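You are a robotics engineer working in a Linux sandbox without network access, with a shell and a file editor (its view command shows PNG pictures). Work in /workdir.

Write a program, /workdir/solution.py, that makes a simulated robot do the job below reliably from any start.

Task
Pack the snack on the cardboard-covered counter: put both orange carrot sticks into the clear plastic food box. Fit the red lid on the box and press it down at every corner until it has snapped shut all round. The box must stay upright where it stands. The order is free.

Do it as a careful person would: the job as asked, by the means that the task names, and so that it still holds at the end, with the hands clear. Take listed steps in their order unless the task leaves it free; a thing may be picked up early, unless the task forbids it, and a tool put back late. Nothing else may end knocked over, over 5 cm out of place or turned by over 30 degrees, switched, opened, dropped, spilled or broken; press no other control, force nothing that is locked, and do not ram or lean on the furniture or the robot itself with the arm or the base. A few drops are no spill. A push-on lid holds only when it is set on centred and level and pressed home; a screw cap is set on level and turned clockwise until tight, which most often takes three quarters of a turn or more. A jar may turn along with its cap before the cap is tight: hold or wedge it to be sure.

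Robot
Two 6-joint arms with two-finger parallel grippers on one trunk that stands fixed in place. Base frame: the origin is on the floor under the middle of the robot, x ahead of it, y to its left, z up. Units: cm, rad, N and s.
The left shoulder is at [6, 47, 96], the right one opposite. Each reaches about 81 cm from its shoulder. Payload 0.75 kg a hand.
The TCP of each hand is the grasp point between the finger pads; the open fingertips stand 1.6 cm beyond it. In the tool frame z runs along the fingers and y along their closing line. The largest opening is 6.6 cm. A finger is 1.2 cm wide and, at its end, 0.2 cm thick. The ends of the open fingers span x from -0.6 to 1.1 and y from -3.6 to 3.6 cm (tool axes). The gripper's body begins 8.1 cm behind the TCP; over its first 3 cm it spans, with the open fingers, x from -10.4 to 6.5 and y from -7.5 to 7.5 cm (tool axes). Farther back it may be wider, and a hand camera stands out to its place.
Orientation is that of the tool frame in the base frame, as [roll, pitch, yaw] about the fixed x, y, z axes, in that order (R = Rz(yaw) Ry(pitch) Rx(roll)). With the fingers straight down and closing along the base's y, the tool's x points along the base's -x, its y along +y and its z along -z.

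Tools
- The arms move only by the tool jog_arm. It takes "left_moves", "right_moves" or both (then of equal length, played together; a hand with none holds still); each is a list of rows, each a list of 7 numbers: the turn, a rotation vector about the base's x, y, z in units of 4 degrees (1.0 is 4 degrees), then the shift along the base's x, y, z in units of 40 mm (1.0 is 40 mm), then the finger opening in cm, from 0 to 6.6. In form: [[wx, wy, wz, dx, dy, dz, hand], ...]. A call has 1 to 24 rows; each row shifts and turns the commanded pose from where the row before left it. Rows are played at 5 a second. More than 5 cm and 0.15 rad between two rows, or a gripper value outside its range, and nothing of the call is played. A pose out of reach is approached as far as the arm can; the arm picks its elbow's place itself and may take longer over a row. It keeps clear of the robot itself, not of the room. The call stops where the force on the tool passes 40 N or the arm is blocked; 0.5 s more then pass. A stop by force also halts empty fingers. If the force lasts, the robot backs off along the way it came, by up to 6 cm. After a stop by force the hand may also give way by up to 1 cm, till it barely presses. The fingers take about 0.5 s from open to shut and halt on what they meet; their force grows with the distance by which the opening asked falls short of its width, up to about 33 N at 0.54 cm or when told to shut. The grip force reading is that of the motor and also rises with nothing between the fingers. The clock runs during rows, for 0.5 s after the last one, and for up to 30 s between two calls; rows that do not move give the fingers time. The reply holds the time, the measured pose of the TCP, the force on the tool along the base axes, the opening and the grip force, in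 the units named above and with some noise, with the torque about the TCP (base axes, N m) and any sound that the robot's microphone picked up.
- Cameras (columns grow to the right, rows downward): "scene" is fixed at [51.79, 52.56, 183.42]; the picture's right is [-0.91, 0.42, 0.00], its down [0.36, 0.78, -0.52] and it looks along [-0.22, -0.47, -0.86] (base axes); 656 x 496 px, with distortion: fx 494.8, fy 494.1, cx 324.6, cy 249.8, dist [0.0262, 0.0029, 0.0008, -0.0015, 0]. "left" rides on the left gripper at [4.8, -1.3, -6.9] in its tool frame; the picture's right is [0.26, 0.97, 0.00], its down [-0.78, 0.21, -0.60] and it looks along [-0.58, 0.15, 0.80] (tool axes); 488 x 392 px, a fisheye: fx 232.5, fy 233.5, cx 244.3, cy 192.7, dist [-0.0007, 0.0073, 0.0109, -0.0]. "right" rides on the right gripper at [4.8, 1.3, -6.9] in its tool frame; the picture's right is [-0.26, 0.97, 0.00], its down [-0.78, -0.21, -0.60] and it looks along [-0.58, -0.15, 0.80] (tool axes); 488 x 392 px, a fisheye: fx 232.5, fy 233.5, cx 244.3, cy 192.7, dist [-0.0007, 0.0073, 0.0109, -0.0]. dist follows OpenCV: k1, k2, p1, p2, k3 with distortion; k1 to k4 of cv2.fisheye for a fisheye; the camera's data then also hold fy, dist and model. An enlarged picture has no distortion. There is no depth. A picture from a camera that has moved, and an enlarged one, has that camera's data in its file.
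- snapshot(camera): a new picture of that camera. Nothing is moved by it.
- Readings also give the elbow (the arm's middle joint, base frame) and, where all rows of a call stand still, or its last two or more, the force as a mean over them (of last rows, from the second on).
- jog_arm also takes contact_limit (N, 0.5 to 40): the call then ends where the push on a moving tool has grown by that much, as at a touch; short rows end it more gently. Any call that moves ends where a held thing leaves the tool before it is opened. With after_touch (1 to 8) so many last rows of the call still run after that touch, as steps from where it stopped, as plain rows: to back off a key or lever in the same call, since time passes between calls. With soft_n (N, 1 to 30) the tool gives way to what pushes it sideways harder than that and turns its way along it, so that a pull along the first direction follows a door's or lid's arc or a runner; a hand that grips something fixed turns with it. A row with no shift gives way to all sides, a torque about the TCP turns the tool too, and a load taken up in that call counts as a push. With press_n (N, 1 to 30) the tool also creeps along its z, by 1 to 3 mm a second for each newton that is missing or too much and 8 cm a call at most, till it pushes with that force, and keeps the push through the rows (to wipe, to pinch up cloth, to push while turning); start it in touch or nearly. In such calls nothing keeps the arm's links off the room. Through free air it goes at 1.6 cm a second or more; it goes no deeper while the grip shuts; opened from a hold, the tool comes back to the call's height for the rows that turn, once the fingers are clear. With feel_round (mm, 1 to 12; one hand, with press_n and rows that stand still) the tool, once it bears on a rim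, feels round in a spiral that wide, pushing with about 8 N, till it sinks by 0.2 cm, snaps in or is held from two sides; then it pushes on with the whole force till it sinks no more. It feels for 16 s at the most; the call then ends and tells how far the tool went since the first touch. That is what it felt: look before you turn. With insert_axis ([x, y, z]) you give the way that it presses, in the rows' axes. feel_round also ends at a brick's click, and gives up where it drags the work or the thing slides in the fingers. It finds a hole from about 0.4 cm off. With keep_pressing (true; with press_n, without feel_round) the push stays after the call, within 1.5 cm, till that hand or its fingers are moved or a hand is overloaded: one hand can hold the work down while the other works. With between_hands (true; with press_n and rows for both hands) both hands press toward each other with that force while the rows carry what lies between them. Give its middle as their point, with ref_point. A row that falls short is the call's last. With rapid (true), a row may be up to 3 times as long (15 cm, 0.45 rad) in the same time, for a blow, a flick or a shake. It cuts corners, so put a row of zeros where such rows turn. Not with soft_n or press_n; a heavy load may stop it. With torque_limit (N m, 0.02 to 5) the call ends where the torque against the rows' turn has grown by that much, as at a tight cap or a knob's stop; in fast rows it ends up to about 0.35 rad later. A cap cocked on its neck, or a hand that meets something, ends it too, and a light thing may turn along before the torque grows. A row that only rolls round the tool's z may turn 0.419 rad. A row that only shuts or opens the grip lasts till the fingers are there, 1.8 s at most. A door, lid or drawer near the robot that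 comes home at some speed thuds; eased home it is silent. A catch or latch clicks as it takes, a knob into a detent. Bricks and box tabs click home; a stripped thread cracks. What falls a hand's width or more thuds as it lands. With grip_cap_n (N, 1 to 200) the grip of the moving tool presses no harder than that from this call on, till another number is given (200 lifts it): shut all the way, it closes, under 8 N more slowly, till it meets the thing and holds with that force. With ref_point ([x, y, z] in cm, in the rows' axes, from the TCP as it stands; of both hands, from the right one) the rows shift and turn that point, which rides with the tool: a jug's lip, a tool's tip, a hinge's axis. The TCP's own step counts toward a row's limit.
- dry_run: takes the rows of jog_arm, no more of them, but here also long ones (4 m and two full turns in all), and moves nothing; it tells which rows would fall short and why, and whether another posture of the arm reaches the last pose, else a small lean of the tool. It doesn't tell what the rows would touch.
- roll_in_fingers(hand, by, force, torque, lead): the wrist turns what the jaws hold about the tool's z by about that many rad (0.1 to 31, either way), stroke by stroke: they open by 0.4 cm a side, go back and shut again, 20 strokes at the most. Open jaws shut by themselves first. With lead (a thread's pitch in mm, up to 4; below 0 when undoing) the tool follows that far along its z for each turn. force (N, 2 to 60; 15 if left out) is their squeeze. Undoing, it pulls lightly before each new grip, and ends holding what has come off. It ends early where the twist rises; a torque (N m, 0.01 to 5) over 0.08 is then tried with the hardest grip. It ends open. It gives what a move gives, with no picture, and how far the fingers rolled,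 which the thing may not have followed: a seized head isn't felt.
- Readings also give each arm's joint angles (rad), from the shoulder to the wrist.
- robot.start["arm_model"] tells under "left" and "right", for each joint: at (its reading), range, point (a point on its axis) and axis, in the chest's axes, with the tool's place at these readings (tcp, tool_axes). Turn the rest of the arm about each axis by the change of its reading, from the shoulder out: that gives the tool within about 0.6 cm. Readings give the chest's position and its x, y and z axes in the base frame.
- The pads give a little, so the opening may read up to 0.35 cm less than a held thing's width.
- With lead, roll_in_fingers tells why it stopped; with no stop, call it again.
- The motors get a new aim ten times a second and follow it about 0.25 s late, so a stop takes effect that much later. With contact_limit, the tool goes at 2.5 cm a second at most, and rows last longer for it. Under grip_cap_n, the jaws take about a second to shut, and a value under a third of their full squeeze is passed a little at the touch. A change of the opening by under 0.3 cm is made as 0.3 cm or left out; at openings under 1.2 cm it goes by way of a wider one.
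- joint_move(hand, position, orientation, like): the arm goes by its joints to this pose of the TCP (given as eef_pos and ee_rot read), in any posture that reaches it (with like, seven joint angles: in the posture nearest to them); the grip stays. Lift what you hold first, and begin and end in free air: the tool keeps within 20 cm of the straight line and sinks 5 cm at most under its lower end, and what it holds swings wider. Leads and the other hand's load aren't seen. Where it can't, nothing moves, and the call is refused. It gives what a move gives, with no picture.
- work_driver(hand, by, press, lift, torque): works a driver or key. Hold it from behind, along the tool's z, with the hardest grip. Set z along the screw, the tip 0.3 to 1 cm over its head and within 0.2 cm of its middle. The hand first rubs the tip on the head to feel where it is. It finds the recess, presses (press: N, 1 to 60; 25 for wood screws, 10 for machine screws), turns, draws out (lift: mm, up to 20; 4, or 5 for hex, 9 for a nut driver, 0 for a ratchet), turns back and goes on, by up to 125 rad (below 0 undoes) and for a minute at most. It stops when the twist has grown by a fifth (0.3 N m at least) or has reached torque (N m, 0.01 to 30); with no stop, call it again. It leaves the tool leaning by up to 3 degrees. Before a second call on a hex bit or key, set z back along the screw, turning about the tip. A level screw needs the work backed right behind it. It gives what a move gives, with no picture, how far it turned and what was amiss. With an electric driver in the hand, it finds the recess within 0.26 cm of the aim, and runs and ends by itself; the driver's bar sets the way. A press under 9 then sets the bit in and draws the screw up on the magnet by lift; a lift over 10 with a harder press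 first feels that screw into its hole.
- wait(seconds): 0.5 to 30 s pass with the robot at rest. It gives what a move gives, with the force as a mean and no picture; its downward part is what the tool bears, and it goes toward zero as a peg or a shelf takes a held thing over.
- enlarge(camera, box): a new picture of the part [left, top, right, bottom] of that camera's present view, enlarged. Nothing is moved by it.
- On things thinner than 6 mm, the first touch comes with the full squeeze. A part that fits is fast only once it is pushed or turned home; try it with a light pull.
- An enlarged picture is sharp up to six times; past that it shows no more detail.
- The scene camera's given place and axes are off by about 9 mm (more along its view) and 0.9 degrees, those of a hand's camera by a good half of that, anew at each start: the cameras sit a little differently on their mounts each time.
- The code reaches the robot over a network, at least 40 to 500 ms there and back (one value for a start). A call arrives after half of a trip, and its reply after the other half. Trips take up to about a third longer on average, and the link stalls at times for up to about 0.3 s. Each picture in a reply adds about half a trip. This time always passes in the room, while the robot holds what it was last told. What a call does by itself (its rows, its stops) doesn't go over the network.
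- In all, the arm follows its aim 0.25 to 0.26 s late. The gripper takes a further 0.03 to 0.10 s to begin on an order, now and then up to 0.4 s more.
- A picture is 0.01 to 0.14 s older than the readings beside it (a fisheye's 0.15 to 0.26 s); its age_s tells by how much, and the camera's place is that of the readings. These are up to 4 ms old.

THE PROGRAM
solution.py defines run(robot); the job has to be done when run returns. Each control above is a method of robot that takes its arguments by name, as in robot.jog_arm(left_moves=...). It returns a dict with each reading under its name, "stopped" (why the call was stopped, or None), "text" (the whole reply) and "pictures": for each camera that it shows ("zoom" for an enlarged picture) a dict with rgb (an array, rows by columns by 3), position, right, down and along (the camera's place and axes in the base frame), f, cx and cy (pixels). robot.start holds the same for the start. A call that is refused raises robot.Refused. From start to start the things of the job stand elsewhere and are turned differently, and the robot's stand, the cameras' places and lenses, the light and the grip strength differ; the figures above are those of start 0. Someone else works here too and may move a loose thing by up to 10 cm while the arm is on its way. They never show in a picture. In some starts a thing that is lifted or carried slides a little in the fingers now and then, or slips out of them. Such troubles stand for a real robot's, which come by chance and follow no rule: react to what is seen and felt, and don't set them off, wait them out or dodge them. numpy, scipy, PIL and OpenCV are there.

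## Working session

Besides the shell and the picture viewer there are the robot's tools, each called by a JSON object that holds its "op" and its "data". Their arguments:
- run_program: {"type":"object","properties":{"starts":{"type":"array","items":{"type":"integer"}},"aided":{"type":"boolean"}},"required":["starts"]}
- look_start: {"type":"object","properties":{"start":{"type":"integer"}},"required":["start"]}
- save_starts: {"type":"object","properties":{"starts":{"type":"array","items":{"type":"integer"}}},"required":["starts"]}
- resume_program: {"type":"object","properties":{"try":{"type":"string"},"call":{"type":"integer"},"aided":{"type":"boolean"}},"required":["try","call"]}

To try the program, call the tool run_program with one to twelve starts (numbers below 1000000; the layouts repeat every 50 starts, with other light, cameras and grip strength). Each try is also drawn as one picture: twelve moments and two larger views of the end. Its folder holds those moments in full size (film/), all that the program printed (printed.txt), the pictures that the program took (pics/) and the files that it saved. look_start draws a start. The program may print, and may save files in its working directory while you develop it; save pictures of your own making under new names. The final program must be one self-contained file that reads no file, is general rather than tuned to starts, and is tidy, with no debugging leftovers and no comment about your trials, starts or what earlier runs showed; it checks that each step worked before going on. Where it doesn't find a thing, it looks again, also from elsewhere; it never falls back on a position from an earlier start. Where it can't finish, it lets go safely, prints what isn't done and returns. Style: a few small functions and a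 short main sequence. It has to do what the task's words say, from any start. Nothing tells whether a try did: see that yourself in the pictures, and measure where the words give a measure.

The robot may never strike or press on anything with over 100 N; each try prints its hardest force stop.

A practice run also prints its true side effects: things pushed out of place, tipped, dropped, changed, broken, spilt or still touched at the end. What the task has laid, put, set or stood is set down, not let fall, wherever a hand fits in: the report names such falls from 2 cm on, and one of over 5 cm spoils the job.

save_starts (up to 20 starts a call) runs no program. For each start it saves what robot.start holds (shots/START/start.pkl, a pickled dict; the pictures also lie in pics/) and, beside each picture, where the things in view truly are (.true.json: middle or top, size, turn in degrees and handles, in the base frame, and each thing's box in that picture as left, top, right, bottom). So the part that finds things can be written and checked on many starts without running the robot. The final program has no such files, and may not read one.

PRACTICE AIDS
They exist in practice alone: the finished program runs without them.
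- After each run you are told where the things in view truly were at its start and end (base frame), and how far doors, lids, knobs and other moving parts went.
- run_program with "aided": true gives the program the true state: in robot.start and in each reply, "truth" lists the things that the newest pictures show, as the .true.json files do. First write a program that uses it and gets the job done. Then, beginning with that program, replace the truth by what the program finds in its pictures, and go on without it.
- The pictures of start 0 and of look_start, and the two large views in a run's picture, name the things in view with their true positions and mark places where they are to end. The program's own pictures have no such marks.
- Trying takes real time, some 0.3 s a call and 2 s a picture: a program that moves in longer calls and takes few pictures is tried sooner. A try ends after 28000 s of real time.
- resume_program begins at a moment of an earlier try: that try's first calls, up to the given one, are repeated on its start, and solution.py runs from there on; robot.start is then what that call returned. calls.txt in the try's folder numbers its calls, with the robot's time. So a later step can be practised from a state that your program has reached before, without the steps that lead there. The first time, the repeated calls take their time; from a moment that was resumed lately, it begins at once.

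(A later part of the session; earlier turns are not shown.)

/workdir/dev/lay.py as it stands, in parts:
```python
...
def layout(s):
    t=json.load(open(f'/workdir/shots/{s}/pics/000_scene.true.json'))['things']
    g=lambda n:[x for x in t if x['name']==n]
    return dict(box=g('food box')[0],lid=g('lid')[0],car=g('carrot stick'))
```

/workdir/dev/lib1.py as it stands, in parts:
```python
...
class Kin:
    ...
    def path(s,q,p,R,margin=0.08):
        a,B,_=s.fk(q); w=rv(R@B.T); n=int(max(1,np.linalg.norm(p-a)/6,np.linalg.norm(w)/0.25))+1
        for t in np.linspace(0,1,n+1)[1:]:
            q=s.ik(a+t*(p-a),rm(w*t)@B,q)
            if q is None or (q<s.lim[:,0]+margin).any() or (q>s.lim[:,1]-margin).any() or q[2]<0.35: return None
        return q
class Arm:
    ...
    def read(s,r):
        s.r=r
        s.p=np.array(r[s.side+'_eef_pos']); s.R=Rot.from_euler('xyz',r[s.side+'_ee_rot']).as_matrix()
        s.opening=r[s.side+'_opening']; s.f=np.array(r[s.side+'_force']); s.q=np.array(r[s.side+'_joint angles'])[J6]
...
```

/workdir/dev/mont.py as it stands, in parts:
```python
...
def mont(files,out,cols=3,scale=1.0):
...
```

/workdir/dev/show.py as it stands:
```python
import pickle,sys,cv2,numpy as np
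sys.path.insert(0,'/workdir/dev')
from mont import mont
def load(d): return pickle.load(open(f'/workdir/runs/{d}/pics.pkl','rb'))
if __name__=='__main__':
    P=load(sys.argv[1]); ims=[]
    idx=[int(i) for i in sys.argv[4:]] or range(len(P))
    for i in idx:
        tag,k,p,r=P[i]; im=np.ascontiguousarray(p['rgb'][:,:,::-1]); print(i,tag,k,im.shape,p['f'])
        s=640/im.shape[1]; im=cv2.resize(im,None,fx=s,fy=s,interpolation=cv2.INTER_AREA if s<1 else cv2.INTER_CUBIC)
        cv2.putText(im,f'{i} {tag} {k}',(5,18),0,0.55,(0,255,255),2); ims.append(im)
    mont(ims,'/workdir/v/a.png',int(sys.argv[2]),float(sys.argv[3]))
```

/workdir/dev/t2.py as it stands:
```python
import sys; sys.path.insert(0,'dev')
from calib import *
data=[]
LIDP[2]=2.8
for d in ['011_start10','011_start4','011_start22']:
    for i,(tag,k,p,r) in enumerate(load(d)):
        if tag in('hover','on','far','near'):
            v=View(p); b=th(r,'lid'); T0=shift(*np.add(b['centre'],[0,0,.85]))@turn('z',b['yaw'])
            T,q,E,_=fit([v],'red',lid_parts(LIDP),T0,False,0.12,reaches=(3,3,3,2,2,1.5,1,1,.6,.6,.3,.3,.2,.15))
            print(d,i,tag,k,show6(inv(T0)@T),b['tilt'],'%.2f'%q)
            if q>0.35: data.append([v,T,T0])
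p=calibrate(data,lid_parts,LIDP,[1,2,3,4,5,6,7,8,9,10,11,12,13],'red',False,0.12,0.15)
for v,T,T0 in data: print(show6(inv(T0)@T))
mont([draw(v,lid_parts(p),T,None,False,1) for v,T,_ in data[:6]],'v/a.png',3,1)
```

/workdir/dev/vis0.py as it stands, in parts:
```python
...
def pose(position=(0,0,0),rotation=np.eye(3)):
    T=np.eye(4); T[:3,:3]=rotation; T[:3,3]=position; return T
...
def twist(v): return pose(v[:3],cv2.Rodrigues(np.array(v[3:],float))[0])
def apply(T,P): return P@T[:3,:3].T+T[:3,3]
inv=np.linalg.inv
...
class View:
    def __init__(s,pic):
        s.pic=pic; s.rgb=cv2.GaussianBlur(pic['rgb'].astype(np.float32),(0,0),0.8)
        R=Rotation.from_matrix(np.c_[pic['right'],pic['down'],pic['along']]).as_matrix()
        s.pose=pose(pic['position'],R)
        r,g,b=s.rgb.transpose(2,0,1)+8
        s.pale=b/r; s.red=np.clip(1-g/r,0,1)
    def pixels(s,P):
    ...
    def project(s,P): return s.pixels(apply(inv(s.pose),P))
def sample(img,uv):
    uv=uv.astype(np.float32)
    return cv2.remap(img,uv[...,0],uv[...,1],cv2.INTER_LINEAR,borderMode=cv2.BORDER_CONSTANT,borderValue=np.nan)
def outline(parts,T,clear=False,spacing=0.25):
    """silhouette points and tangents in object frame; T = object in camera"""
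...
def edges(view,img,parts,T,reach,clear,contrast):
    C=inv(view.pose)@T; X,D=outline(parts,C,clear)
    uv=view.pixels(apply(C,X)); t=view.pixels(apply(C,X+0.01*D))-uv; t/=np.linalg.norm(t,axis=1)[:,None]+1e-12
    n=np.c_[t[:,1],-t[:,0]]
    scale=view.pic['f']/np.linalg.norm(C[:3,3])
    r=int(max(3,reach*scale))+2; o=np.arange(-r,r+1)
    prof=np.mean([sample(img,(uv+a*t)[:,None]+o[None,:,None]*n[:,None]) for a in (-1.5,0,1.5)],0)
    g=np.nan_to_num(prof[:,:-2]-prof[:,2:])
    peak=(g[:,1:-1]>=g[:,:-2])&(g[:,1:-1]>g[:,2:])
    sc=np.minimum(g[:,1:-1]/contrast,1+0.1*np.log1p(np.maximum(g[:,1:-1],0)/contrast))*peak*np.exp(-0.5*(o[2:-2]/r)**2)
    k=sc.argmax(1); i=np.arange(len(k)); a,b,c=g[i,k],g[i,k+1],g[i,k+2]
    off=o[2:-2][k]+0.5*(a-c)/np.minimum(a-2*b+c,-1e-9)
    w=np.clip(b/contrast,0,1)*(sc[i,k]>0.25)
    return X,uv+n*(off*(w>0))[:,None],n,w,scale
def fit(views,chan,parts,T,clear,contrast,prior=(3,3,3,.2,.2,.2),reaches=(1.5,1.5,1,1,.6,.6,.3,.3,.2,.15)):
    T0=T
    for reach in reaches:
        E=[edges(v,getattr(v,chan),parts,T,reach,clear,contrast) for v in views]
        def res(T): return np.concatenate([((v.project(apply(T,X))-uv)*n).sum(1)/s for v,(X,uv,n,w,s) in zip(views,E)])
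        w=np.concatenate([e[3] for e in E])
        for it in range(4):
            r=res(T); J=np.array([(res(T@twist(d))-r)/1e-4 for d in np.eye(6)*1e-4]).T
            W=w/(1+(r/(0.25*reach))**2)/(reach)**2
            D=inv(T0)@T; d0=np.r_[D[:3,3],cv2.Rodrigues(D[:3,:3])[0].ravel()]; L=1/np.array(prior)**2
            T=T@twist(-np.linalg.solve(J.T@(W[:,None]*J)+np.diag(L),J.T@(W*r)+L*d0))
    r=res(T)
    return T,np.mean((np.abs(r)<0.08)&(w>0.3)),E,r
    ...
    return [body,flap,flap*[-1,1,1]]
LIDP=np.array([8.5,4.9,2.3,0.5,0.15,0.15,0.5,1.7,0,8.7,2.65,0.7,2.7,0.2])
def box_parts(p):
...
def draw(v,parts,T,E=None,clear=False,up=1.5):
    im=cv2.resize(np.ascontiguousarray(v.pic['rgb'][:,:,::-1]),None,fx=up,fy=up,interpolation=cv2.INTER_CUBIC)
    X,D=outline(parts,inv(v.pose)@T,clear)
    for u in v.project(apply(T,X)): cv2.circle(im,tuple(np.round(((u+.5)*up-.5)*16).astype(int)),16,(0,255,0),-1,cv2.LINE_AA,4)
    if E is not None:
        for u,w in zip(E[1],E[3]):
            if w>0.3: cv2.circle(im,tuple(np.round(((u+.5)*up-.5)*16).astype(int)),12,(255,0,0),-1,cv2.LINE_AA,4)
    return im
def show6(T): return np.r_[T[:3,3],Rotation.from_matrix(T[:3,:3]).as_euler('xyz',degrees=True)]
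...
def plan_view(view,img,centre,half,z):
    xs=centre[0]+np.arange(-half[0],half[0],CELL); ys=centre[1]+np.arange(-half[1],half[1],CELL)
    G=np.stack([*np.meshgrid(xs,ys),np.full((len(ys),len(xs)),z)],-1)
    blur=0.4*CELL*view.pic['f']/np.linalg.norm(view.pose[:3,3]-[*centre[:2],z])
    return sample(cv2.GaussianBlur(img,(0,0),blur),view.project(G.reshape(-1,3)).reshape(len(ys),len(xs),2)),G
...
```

View /workdir/v/a.png

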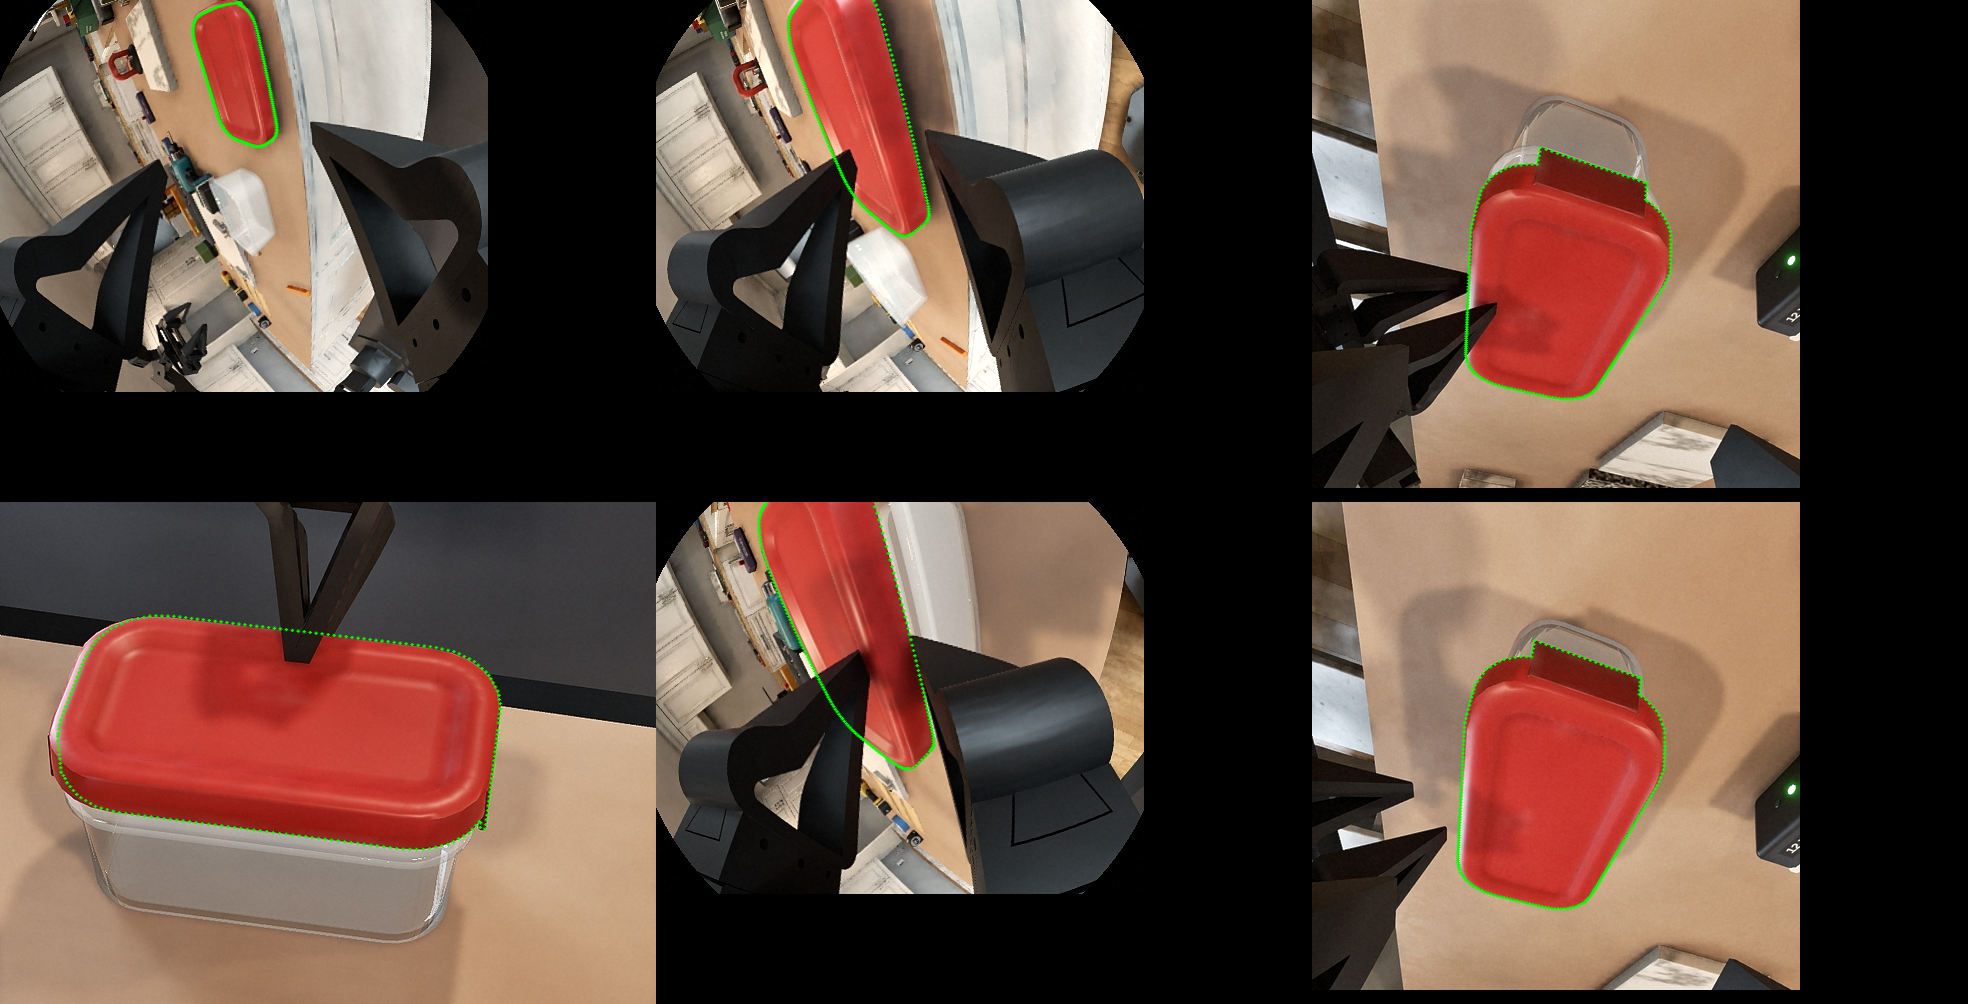

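```bash
cd /workdir && cat > dev/t3.py <<'E'
import sys; sys.path.insert(0,'dev')
from calib import *; from lay import layout
import json
np.set_printoptions(precision=2)
for s in range(40):
    st=pickle.load(open(f'shots/{s}/start.pkl','rb')); v=View(st['pictures']['scene']); L=layout(s)
    lx=L['lid']['centre'][0]
    img,G=plan_view(v,v.rgb,(lx+8,0),(10,35),91.5); card=np.nanmedian(img.reshape(-1,3),0)
    img,G=plan_view(v,v.rgb,L['lid']['centre'],(2,5),94); lid=np.nanmedian(img.reshape(-1,3),0)
    cs=[]
    for c in L['car']:
        img,G=plan_view(v,v.rgb,c['centre'],(4,4),92.3); P=img.reshape(-1,3); P=P[np.isfinite(P[:,0])]; o=(P[:,0]-P[:,2])/(P[:,0]+30); cs.append(np.median(P[o>np.percentile(o,96)],0))
    f=lambda c:'%3d g%.2f b%.2f'%(c[0],c[1]/c[0],c[2]/c[0])
    print(s,'card',f(card),'| lid',f(lid),'| car',f(cs[0]),f(cs[1]))
E
python3 dev/t3.py
```

```text
0 card 203 g0.85 b0.66 | lid 207 g0.31 b0.25 | car 235 g0.70 b0.32 216 g0.70 b0.35
1 card 153 g0.80 b0.63 | lid 174 g0.54 b0.54 | car 182 g0.57 b0.25 150 g0.47 b0.16
2 card 162 g0.84 b0.69 | lid 172 g0.31 b0.30 | car 199 g0.57 b0.23 179 g0.57 b0.24
3 card 177 g0.79 b0.60 | lid 164 g0.32 b0.29 | car 210 g0.54 b0.21 192 g0.51 b0.19
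4 card 163 g0.77 b0.55 | lid 171 g0.29 b0.25 | car 124 g0.44 b0.12 214 g0.60 b0.25
5 card 160 g0.79 b0.65 | lid 198 g0.88 b0.96 | car 210 g0.62 b0.32 171 g0.52 b0.20
6 card 168 g0.79 b0.60 | lid 165 g0.26 b0.22 | car 194 g0.62 b0.27 140 g0.52 b0.19
7 card 169 g0.75 b0.59 | lid 185 g0.34 b0.31 | car 147 g0.47 b0.15 212 g0.56 b0.23
8 card 168 g0.82 b0.65 | lid 176 g0.39 b0.38 | car 166 g0.54 b0.23 148 g0.48 b0.15
9 card 132 g0.78 b0.64 | lid 148 g0.38 b0.39 | car 109 g0.44 b0.15 104 g0.44 b0.15
10 card 186 g0.81 b0.66 | lid 199 g0.39 b0.39 | car 208 g0.49 b0.18 187 g0.56 b0.27
11 card 181 g0.82 b0.65 | lid 183 g0.29 b0.25 | car 211 g0.60 b0.26 211 g0.60 b0.26
12 card 188 g0.77 b0.60 | lid 195 g0.33 b0.34 | car 242 g0.62 b0.29 204 g0.49 b0.18
13 card 152 g0.80 b0.64 | lid 163 g0.67 b0.70 | car 164 g0.53 b0.23 132 g0.42 b0.11
14 card 179 g0.84 b0.71 | lid 189 g0.33 b0.31 | car 161 g0.49 b0.17 197 g0.63 b0.31
15 card 205 g0.79 b0.60 | lid 213 g0.42 b0.43 | car 183 g0.49 b0.17 236 g0.58 b0.21
16 card 182 g0.78 b0.61 | lid 197 g0.38 b0.37 | car 143 g0.42 b0.10 151 g0.48 b0.16
17 card 188 g0.85 b0.70 | lid 207 g0.53 b0.46 | car 219 g0.63 b0.26 141 g0.44 b0.11
18 card 186 g0.80 b0.63 | lid 208 g0.58 b0.57 | car 159 g0.47 b0.14 161 g0.46 b0.15
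19 card 181 g0.81 b0.65 | lid 184 g0.33 b0.30 | car 209 g0.66 b0.30 160 g0.55 b0.22
20 card 169 g0.75 b0.54 | lid 187 g0.37 b0.33 | car 213 g0.54 b0.22 158 g0.45 b0.14
21 card 170 g0.82 b0.64 | lid 178 g0.35 b0.29 | car 117 g0.46 b0.14 200 g0.62 b0.28
22 card 158 g0.83 b0.67 | lid 148 g0.52 b0.60 | car 210 g0.65 b0.31 148 g0.48 b0.17
23 card 157 g0.84 b0.70 | lid 167 g0.41 b0.38 | car 129 g0.49 b0.16 149 g0.61 b0.34
24 card 196 g0.88 b0.72 | lid 204 g0.40 b0.36 | car 158 g0.52 b0.16 173 g0.53 b0.18
25 card 170 g0.75 b0.58 | lid 183 g0.31 b0.26 | car 198 g0.56 b0.27 181 g0.55 b0.25
26 card 188 g0.74 b0.60 | lid 206 g0.51 b0.43 | car 150 g0.47 b0.14 127 g0.40 b0.09
27 card 172 g0.80 b0.65 | lid 180 g0.35 b0.35 | car 159 g0.47 b0.17 178 g0.54 b0.23
28 card 165 g0.76 b0.57 | lid 177 g0.39 b0.38 | car 216 g0.58 b0.24 146 g0.46 b0.15
29 card 218 g0.84 b0.65 | lid 227 g0.33 b0.28 | car 214 g0.61 b0.26 227 g0.69 b0.33
30 card 196 g0.84 b0.69 | lid 178 g0.28 b0.25 | car 139 g0.49 b0.19 240 g0.67 b0.31
31 card 207 g0.82 b0.68 | lid 214 g0.44 b0.40 | car 166 g0.50 b0.18 246 g0.71 b0.36
32 card 209 g0.84 b0.69 | lid 222 g0.55 b0.51 | car 169 g0.54 b0.22 161 g0.52 b0.20
33 card 115 g0.75 b0.62 | lid 134 g0.44 b0.45 | car  99 g0.41 b0.14 100 g0.35 b0.06
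34 card 139 g0.82 b0.65 | lid 156 g0.42 b0.40 | car 127 g0.51 b0.18 139 g0.51 b0.20
35 card 167 g0.84 b0.72 | lid 190 g0.39 b0.40 | car 142 g0.49 b0.20 146 g0.50 b0.18
36 card 156 g0.72 b0.58 | lid 184 g0.41 b0.35 | car 108 g0.39 b0.09 206 g0.59 b0.25
37 card 178 g0.86 b0.77 | lid 186 g0.44 b0.48 | car 148 g0.49 b0.18 185 g0.62 b0.31
38 card 199 g0.82 b0.67 | lid 207 g0.37 b0.36 | car 159 g0.46 b0.14 183 g0.53 b0.23
39 card 178 g0.72 b0.54 | lid 188 g0.34 b0.27 | car 162 g0.52 b0.24 180 g0.53 b0.23
```

```bash
cd /workdir && cat > dev/t4.py <<'E'
import sys; sys.path.insert(0,'dev')
from calib import *; from lay import layout
ims=[]
for s in (5,13,22,18,1,32):
    st=pickle.load(open(f'shots/{s}/start.pkl','rb')); v=View(st['pictures']['scene']); L=layout(s)
    u,w=v.project(np.array([np.add(L['lid']['centre'],[3,8,0])]))[0].astype(int)
    im=cv2.copyMakeBorder(v.pic['rgb'][:,:,::-1],200,200,200,200,0)[w+200-85:w+200+85,u+200-120:u+200+120]
    ims.append(cv2.resize(im,None,fx=2,fy=2,interpolation=cv2.INTER_CUBIC))
mont(ims,'v/a.png',3,1)
E
python3 dev/t4.py
```

```text
(no output)
```

View /workdir/v/a.png

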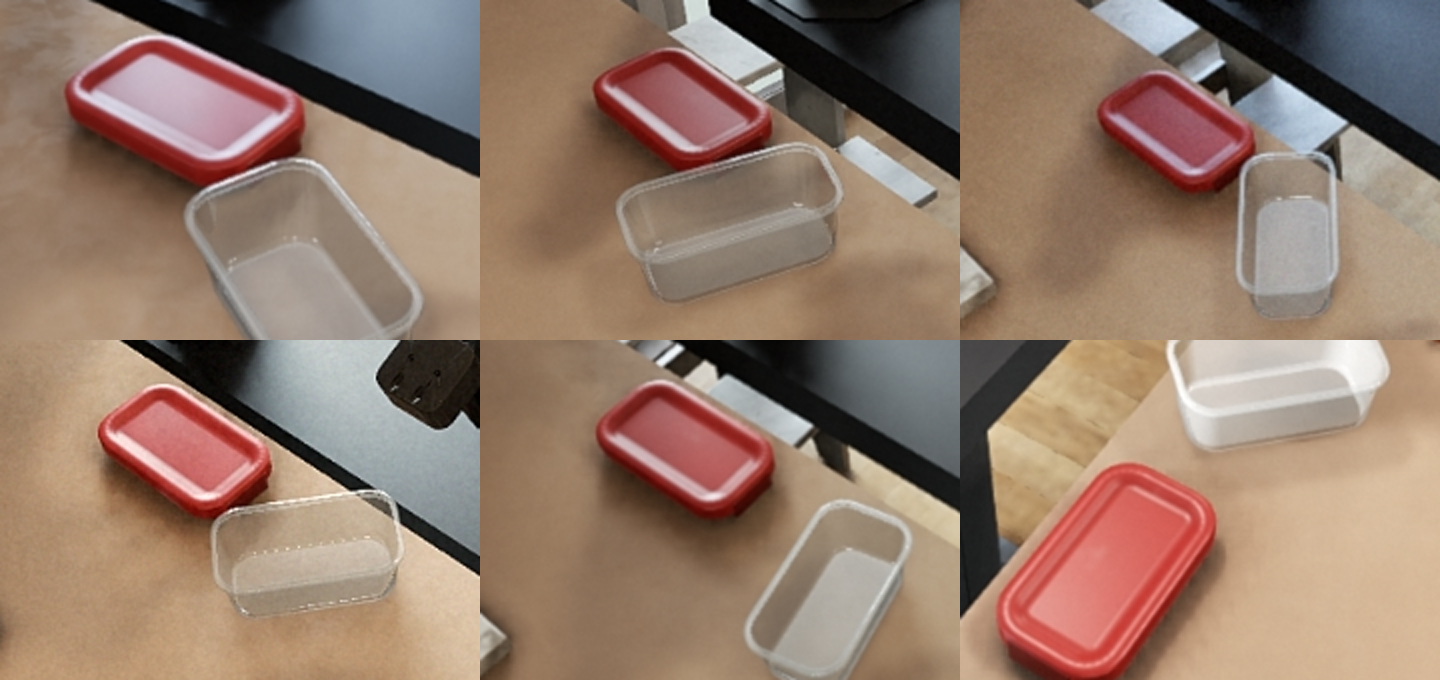

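```bash
cd /workdir && python3 - <<'E'
s=open('dev/vis0.py').read()
s=s.replace("s.pale=b/r; s.red=np.clip(1-g/r,0,1)","s.pale=b/r; s.red=np.tanh(np.minimum(r-3*g+2*b,2*(r-g))/r/0.3)")
a=s.index("    r=int(max(3,reach*scale))+2"); b=s.index("def fit(")
s=s[:a]+'''    r=int(max(2,reach*scale)); o=np.arange(-r-3,r+4)
    prof=lambda img:np.mean([sample(img,(uv+a*t)[:,None]+o[None,:,None]*n[:,None]) for a in (-1.5,0,1.5)],0)
    f=prof(img); drop=np.nan_to_num(f[:,1:-5]-f[:,5:-1])/contrast
    if clear: g=f[:,1:-3]-f[:,3:-1]
    else:
        c=prof(view.rgb); g=np.linalg.norm(c[:,1:-3]-c[:,3:-1],axis=2); drop=np.minimum(drop,1.3)*np.clip(1-1.5*np.nan_to_num(f[:,6:]),0,1)
    g=np.nan_to_num(g); peak=(g[:,1:-1]>=g[:,:-2])&(g[:,1:-1]>g[:,2:])
    sc=np.minimum(drop,1)*np.maximum(g[:,1:-1],0)**0.15*peak*np.exp(-0.5*(o[3:-3]/r)**2)
    k=sc.argmax(1); i=np.arange(len(k)); a,b,c=g[i,k],g[i,k+1],g[i,k+2]
    w=np.clip(drop[i,k],0,1)*(sc[i,k]>0); w*=w>0.25
    off=o[3:-3][k]+0.5*(a-c)/np.minimum(a-2*b+c,-1e-9)
    return X,uv+n*(off*(w>0))[:,None],n,w,scale
'''+s[b:]
s=s.replace("LIDP=np.array([8.5,4.9,2.3,0.5,0.15,0.15,0.5,1.7,0,8.7,2.65,0.7,2.7,0.2])","LIDP=np.array([8.5,4.87,2.9,0.5,0.15,0.12,0.42,1.75,0,8.6,2.5,0.7,2.75,0.2])")
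open('dev/vis0.py','w').write(s)
E
sed -i 's/0\.12,/0.3,/g; /^LIDP\[2\]/d' dev/t2.py; sed -i 's/,0\.02,/,0.03,/g' dev/calib.py; python3 dev/t2.py | tail -27
```

```text
[8.5  4.88 2.96 0.57 0.17 0.14 0.4  1.86 0.01 8.53 2.48 0.65 2.79 0.22] q 0.78 [0.02 0.02 0.1  0.02 0.04 0.05 0.04 0.01 0.02 0.02 0.05 0.05 0.03]
[8.5  4.88 2.97 0.55 0.2  0.09 0.36 1.84 0.01 8.51 2.47 0.64 2.77 0.22] q 0.81 [0.02 0.02 0.1  0.03 0.04 0.04 0.04 0.01 0.02 0.02 0.06 0.04 0.03]
[8.5  4.89 2.98 0.45 0.21 0.1  0.36 1.84 0.01 8.51 2.48 0.66 2.77 0.22] q 0.82 [0.02 0.02 0.11 0.03 0.04 0.04 0.04 0.01 0.02 0.02 0.07 0.04 0.03]
[8.5  4.89 2.98 0.5  0.21 0.11 0.36 1.83 0.01 8.52 2.48 0.66 2.77 0.22] q 0.82 [0.02 0.02 0.09 0.04 0.04 0.04 0.04 0.01 0.02 0.02 0.05 0.04 0.04]
[8.5  4.89 2.98 0.54 0.2  0.12 0.35 1.83 0.01 8.51 2.48 0.67 2.77 0.23] q 0.82 [0.02 0.02 0.1  0.04 0.04 0.04 0.04 0.01 0.02 0.02 0.05 0.04 0.04]
[8.5  4.88 2.98 0.53 0.21 0.11 0.34 1.82 0.01 8.52 2.48 0.66 2.75 0.23] q 0.81 [0.02 0.02 0.11 0.04 0.05 0.04 0.05 0.01 0.02 0.02 0.06 0.05 0.04]
[ 1.37  0.67 -0.08 -0.64 -0.3  -1.64]
[ 1.2   0.68  0.25 -0.95  0.14 -1.04]
[-0.51 -0.32  1.14 -1.88 -1.54  0.67]
[ 2.04  0.19 -0.29  0.44 -1.66 -0.33]
[ 0.84  0.73  0.07 -1.37 -1.07 -1.74]
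[-0.47 -0.36  1.07 -1.59 -1.28  0.56]
[-0.57 -0.25  1.11 -2.68 -1.48  0.36]
[ 1.99  0.26 -0.26 -0.23 -1.8  -0.43]
[-0.61 -0.26  1.15 -1.6  -8.61  0.62]
[ 2.12  1.18  0.1   1.15 -4.52 -1.12]
[ 1.41  0.43  0.16  3.66 -3.94 -2.2 ]
[ 0.44 -0.98 -0.58 -3.13 -1.85 -0.04]
[-0.38  1.07  2.1  -2.55 -1.36 -0.38]
[ 0.57 -0.6  -0.62 -4.34 -2.01  3.22]
[ 0.5  -1.09 -0.61 -1.25 -0.08 -0.58]
[-0.23 -0.18 -0.99  0.07  1.99 -1.68]
[ 0.17 -0.39 -0.75 -0.8   2.27 -1.58]
[ 0.09  1.03 -1.51  6.62  5.59 -1.54]
[ 1.52  0.48 -0.21  3.68  7.38 -0.74]
[ 0.14  0.16 -0.17  4.4   9.17 -2.57]
[ 0.01  1.26 -1.55 -6.77 -1.89 -1.22]
```

View /workdir/v/a.png

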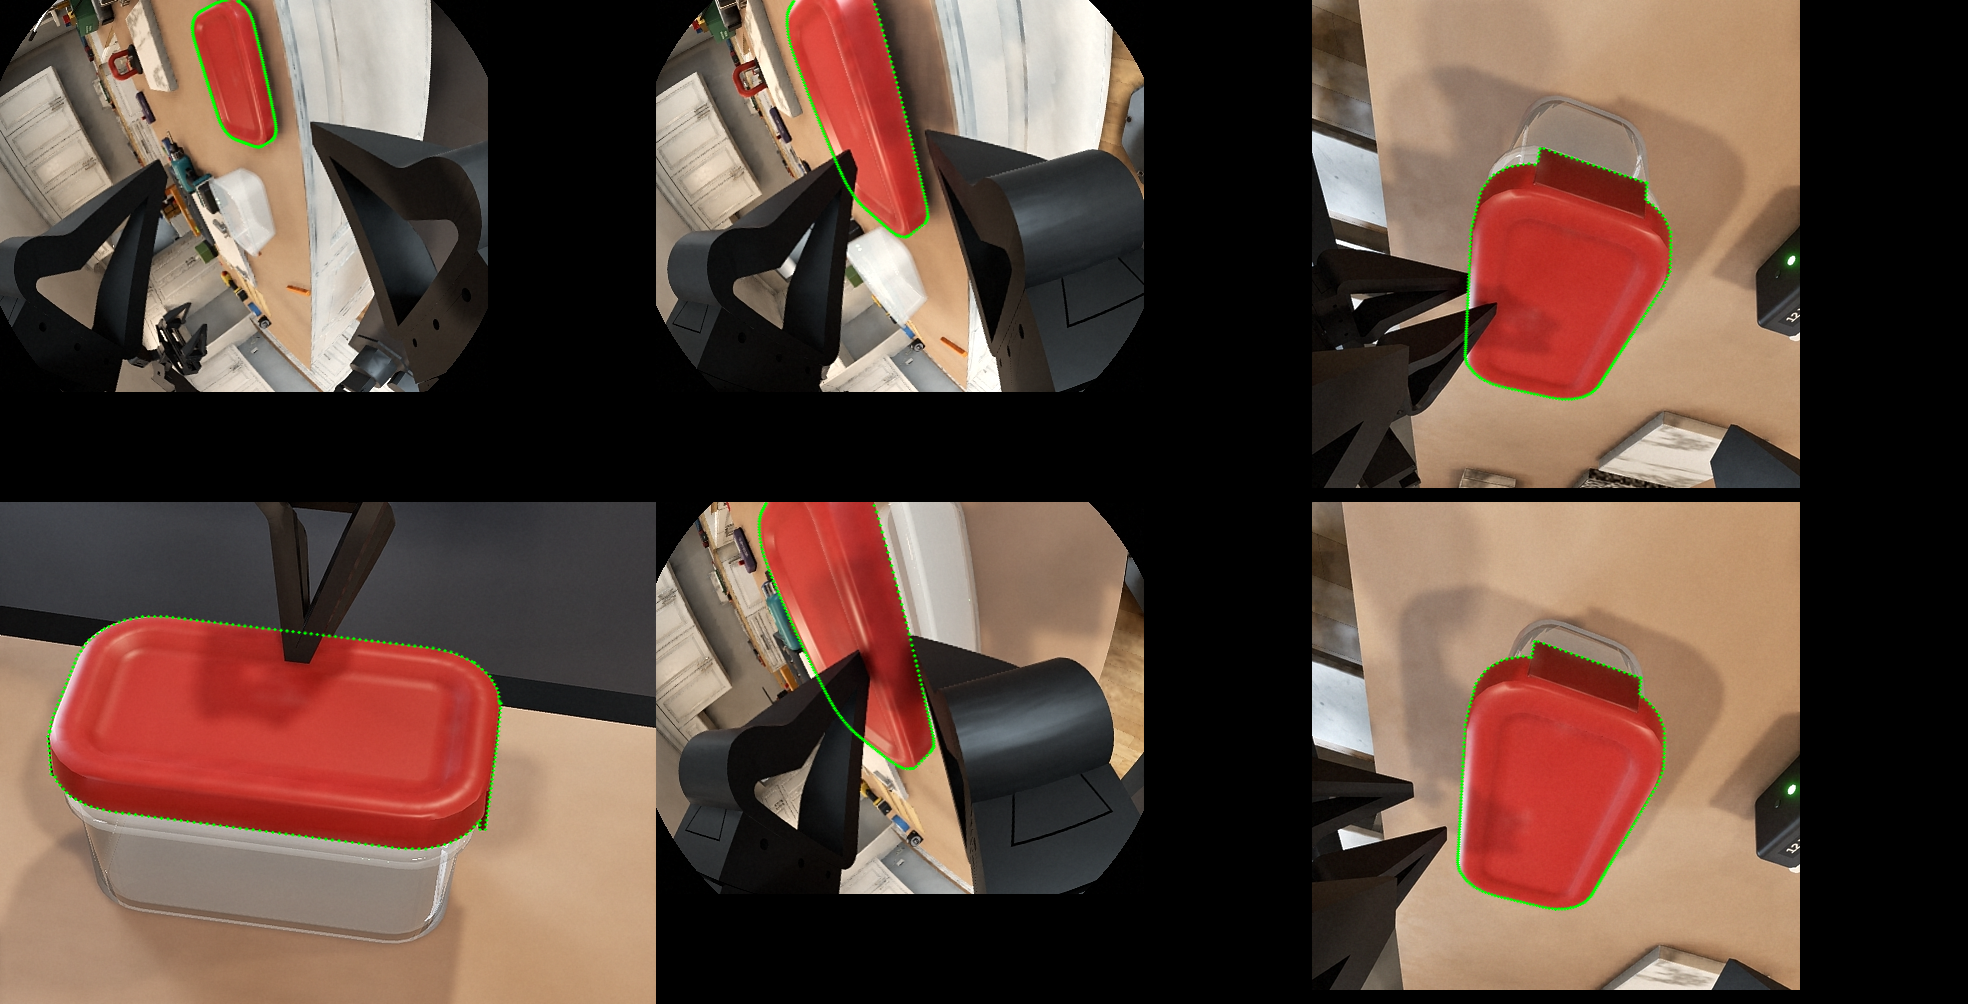

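```bash
cd /workdir && sed -i 's/^LIDP=.*/LIDP=np.array([8.5,4.89,2.98,0.52,0.21,0.11,0.35,1.8,0,8.52,2.48,0.66,2.75,0.22])/' dev/vis0.py && cat > dev/t5.py <<'E'
import sys; sys.path.insert(0,'dev')
from calib import *
def tool(r,s): return pose(r[s+'_eef_pos'],Rotation.from_euler('xyz',r[s+'_ee_rot']).as_matrix())
ims=[]
for d,i in (('011_start10',2),('011_start10',6),('011_start4',4),('011_start22',4)):
    tag,k,p,r=load(d)[i]; v=View(p); T=tool(r,k); o=r[k+'_opening']/2
    im=p['rgb'][60:260,130:370,::-1].astype(np.float32); im=(255*(im/255)**0.55).astype(np.uint8); im=cv2.resize(im,None,fx=3,fy=3,interpolation=cv2.INTER_CUBIC)
    for s in (1,-1):
        P=np.array([[.6,s*o,-1.5],[.6,s*o,1.57],[-.6,s*o,1.57],[-.6,s*o,-1.5]]); u=(v.project(apply(T,P))-[130,60]+.5)*3-.5
        cv2.polylines(im,[np.int32(u)],False,(0,255,0),1)
    ims.append(im)
mont(ims,'v/a.png',2,1)
E
python3 dev/t5.py
```

```text
(no output)
```

View /workdir/v/a.png

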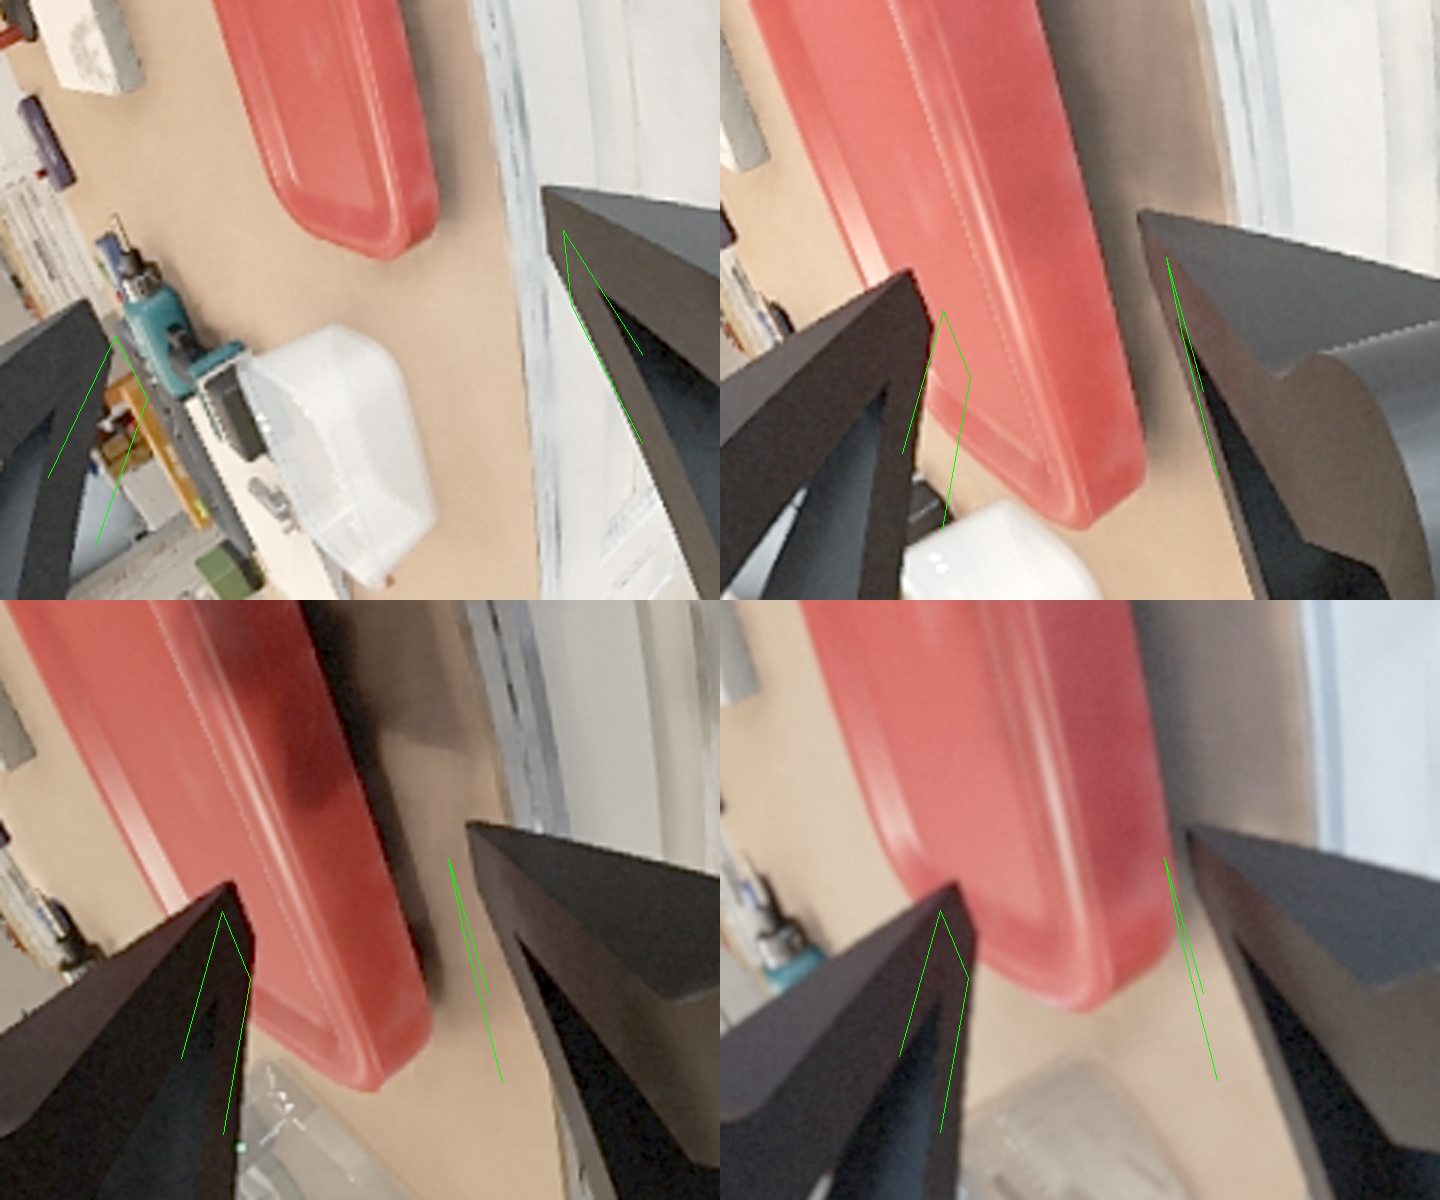

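```bash
cd /workdir && python3 - <<'E'
s=open('dev/vis0.py').read()
s=s.replace("s.pale=b/r;","s.dark=1-np.tanh((r/110)**2); s.pale=b/r;")
s+='''
def finger_parts(p,opening):
    x0,x1,t0,x2,x3,t1,zb,do=p; o=opening/2+do
    F=np.array([[x,o+y,z] for xs,t,z in (((x0,x1),t0,1.57),((x2,x3),t1,zb)) for x in xs for y in (0,t)])
    return [F,F*[1,-1,1]]
FINP=np.array([-0.2,0.8,0.1,-0.6,1.4,1.2,-1.5,0])
def tool(r,s): return pose(r[s+'_eef_pos'],Rotation.from_euler('xyz',r[s+'_ee_rot']).as_matrix())
'''
open('dev/vis0.py','w').write(s)
E
cat > dev/t6.py <<'E'
import sys; sys.path.insert(0,'dev')
from calib import *
data=[]
for s in range(40):
    st=pickle.load(open(f'shots/{s}/start.pkl','rb'))
    for k in ('left','right'): data.append([View(st['pictures'][k]),tool(st,k),tool(st,k),st[k+'_opening']])
for d in ['011_start10','011_start4','011_start20','011_start22']:
    for tag,k,p,r in load(d):
        if k=='right' and tag=='near': data.append([View(p),tool(r,k),tool(r,k),r[k+'_opening']])
PR=(.4,.4,.4,.006,.006,.006)
p=FINP.copy(); free=[0,1,2,3,4,5]
for rnd,reaches in enumerate([(.9,.9,.6,.4,.3),(.6,.3,.2),(.6,.3,.2),(.3,.2,.1),(.3,.2,.1),(.15,.1,.1)]):
    H=np.zeros((len(free),)*2); g=np.zeros(len(free)); qs=[]; D6=[]
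    for d in data:
        v=d[0]; mk=lambda p:finger_parts(p,d[3]); T,q,E,_=fit([v],'dark',mk(p),d[2],False,0.3,PR,(.9,.9,.6)+reaches); d[1]=T; qs.append(q); D6.append(show6(inv(d[2])@T))
        X,uv,n,w,s=E[0]; w=w*(X[:,2]>-1.4)
        def res(p,T):
            Y,D=outline(mk(p),inv(v.pose)@T,False,0.03); a=v.project(apply(T,Y)); t=v.project(apply(T,Y+.01*D))-a; t/=np.linalg.norm(t,axis=1)[:,None]
            k=cKDTree(a).query(uv)[1]; return ((a[k]-uv)*np.c_[t[k,1],-t[k,0]]).sum(1)/s
        r=res(p,T); Jp=np.clip(np.array([(res(p+0.02*np.eye(len(p))[i],T)-res(p-0.02*np.eye(len(p))[i],T))/0.04 for i in free]).T,-2,2)
        Jt=np.clip(np.array([(res(p,T@twist(e))-r)/1e-4 for e in np.eye(6)*1e-4]).T,-15,15)
        W=np.sqrt(w/(1+(r/(0.4*reaches[-1]))**2))/0.08; d0=D6[-1]*[1,1,1,.01745,.01745,.01745]
        A=np.vstack([Jt*W[:,None],np.diag(1/np.array(PR))]); Bm=np.vstack([Jp*W[:,None],np.zeros((6,len(free)))]); rr=np.r_[r*W,d0/PR]
        Bm2=Bm-A@np.linalg.solve(A.T@A,A.T@Bm); H+=Bm.T@Bm2; g+=Bm2.T@rr
    L=np.eye(len(free))/0.3**2; p[free]-=np.linalg.solve(H+L,g+L@(p-FINP)[free]); print(np.round(p,3),np.percentile(qs,[5,25,50,75]),np.mean(D6,0),np.std(D6,0))
mont([draw(d[0],finger_parts(p,d[3]),d[1],None,False,2)[150:560,180:820] for d in data[:5]+data[-4:]],'v/a.png',3,0.9)
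E
python3 dev/t6.py
```

```text
[-0.11  0.92 -0.01 -0.64  1.6   1.11 -1.5   0.  ] [0.28 0.45 0.58 0.63] [ 0.14 -0.02  0.08  0.   -0.01  0.  ] [0.32 0.31 0.16 0.01 0.   0.02]
[-0.04  0.95 -0.1  -0.72  1.63  1.1  -1.5   0.  ] [0.31 0.49 0.65 0.69] [ 0.05 -0.02  0.02  0.   -0.    0.  ] [0.33 0.31 0.21 0.03 0.01 0.04]
[ 0.03  0.98 -0.12 -0.74  1.68  1.07 -1.5   0.  ] [0.3  0.48 0.64 0.7 ] [ 0.05 -0.02 -0.06  0.   -0.   -0.  ] [0.34 0.31 0.24 0.03 0.01 0.04]
[ 0.06  1.   -0.13 -0.74  1.69  1.12 -1.5   0.  ] [0.27 0.46 0.66 0.69] [ 0.03 -0.02 -0.09  0.01  0.   -0.01] [0.33 0.31 0.28 0.05 0.02 0.08]
[ 0.07  1.   -0.14 -0.75  1.68  1.13 -1.5   0.  ] [0.26 0.38 0.65 0.68] [ 0.01 -0.02 -0.08  0.01  0.   -0.01] [0.33 0.31 0.26 0.05 0.02 0.08]
[ 0.07  1.   -0.15 -0.76  1.69  1.12 -1.5   0.  ] [0.26 0.36 0.62 0.68] [ 0.01 -0.02 -0.08  0.01  0.   -0.01] [0.32 0.29 0.23 0.05 0.02 0.09]
```

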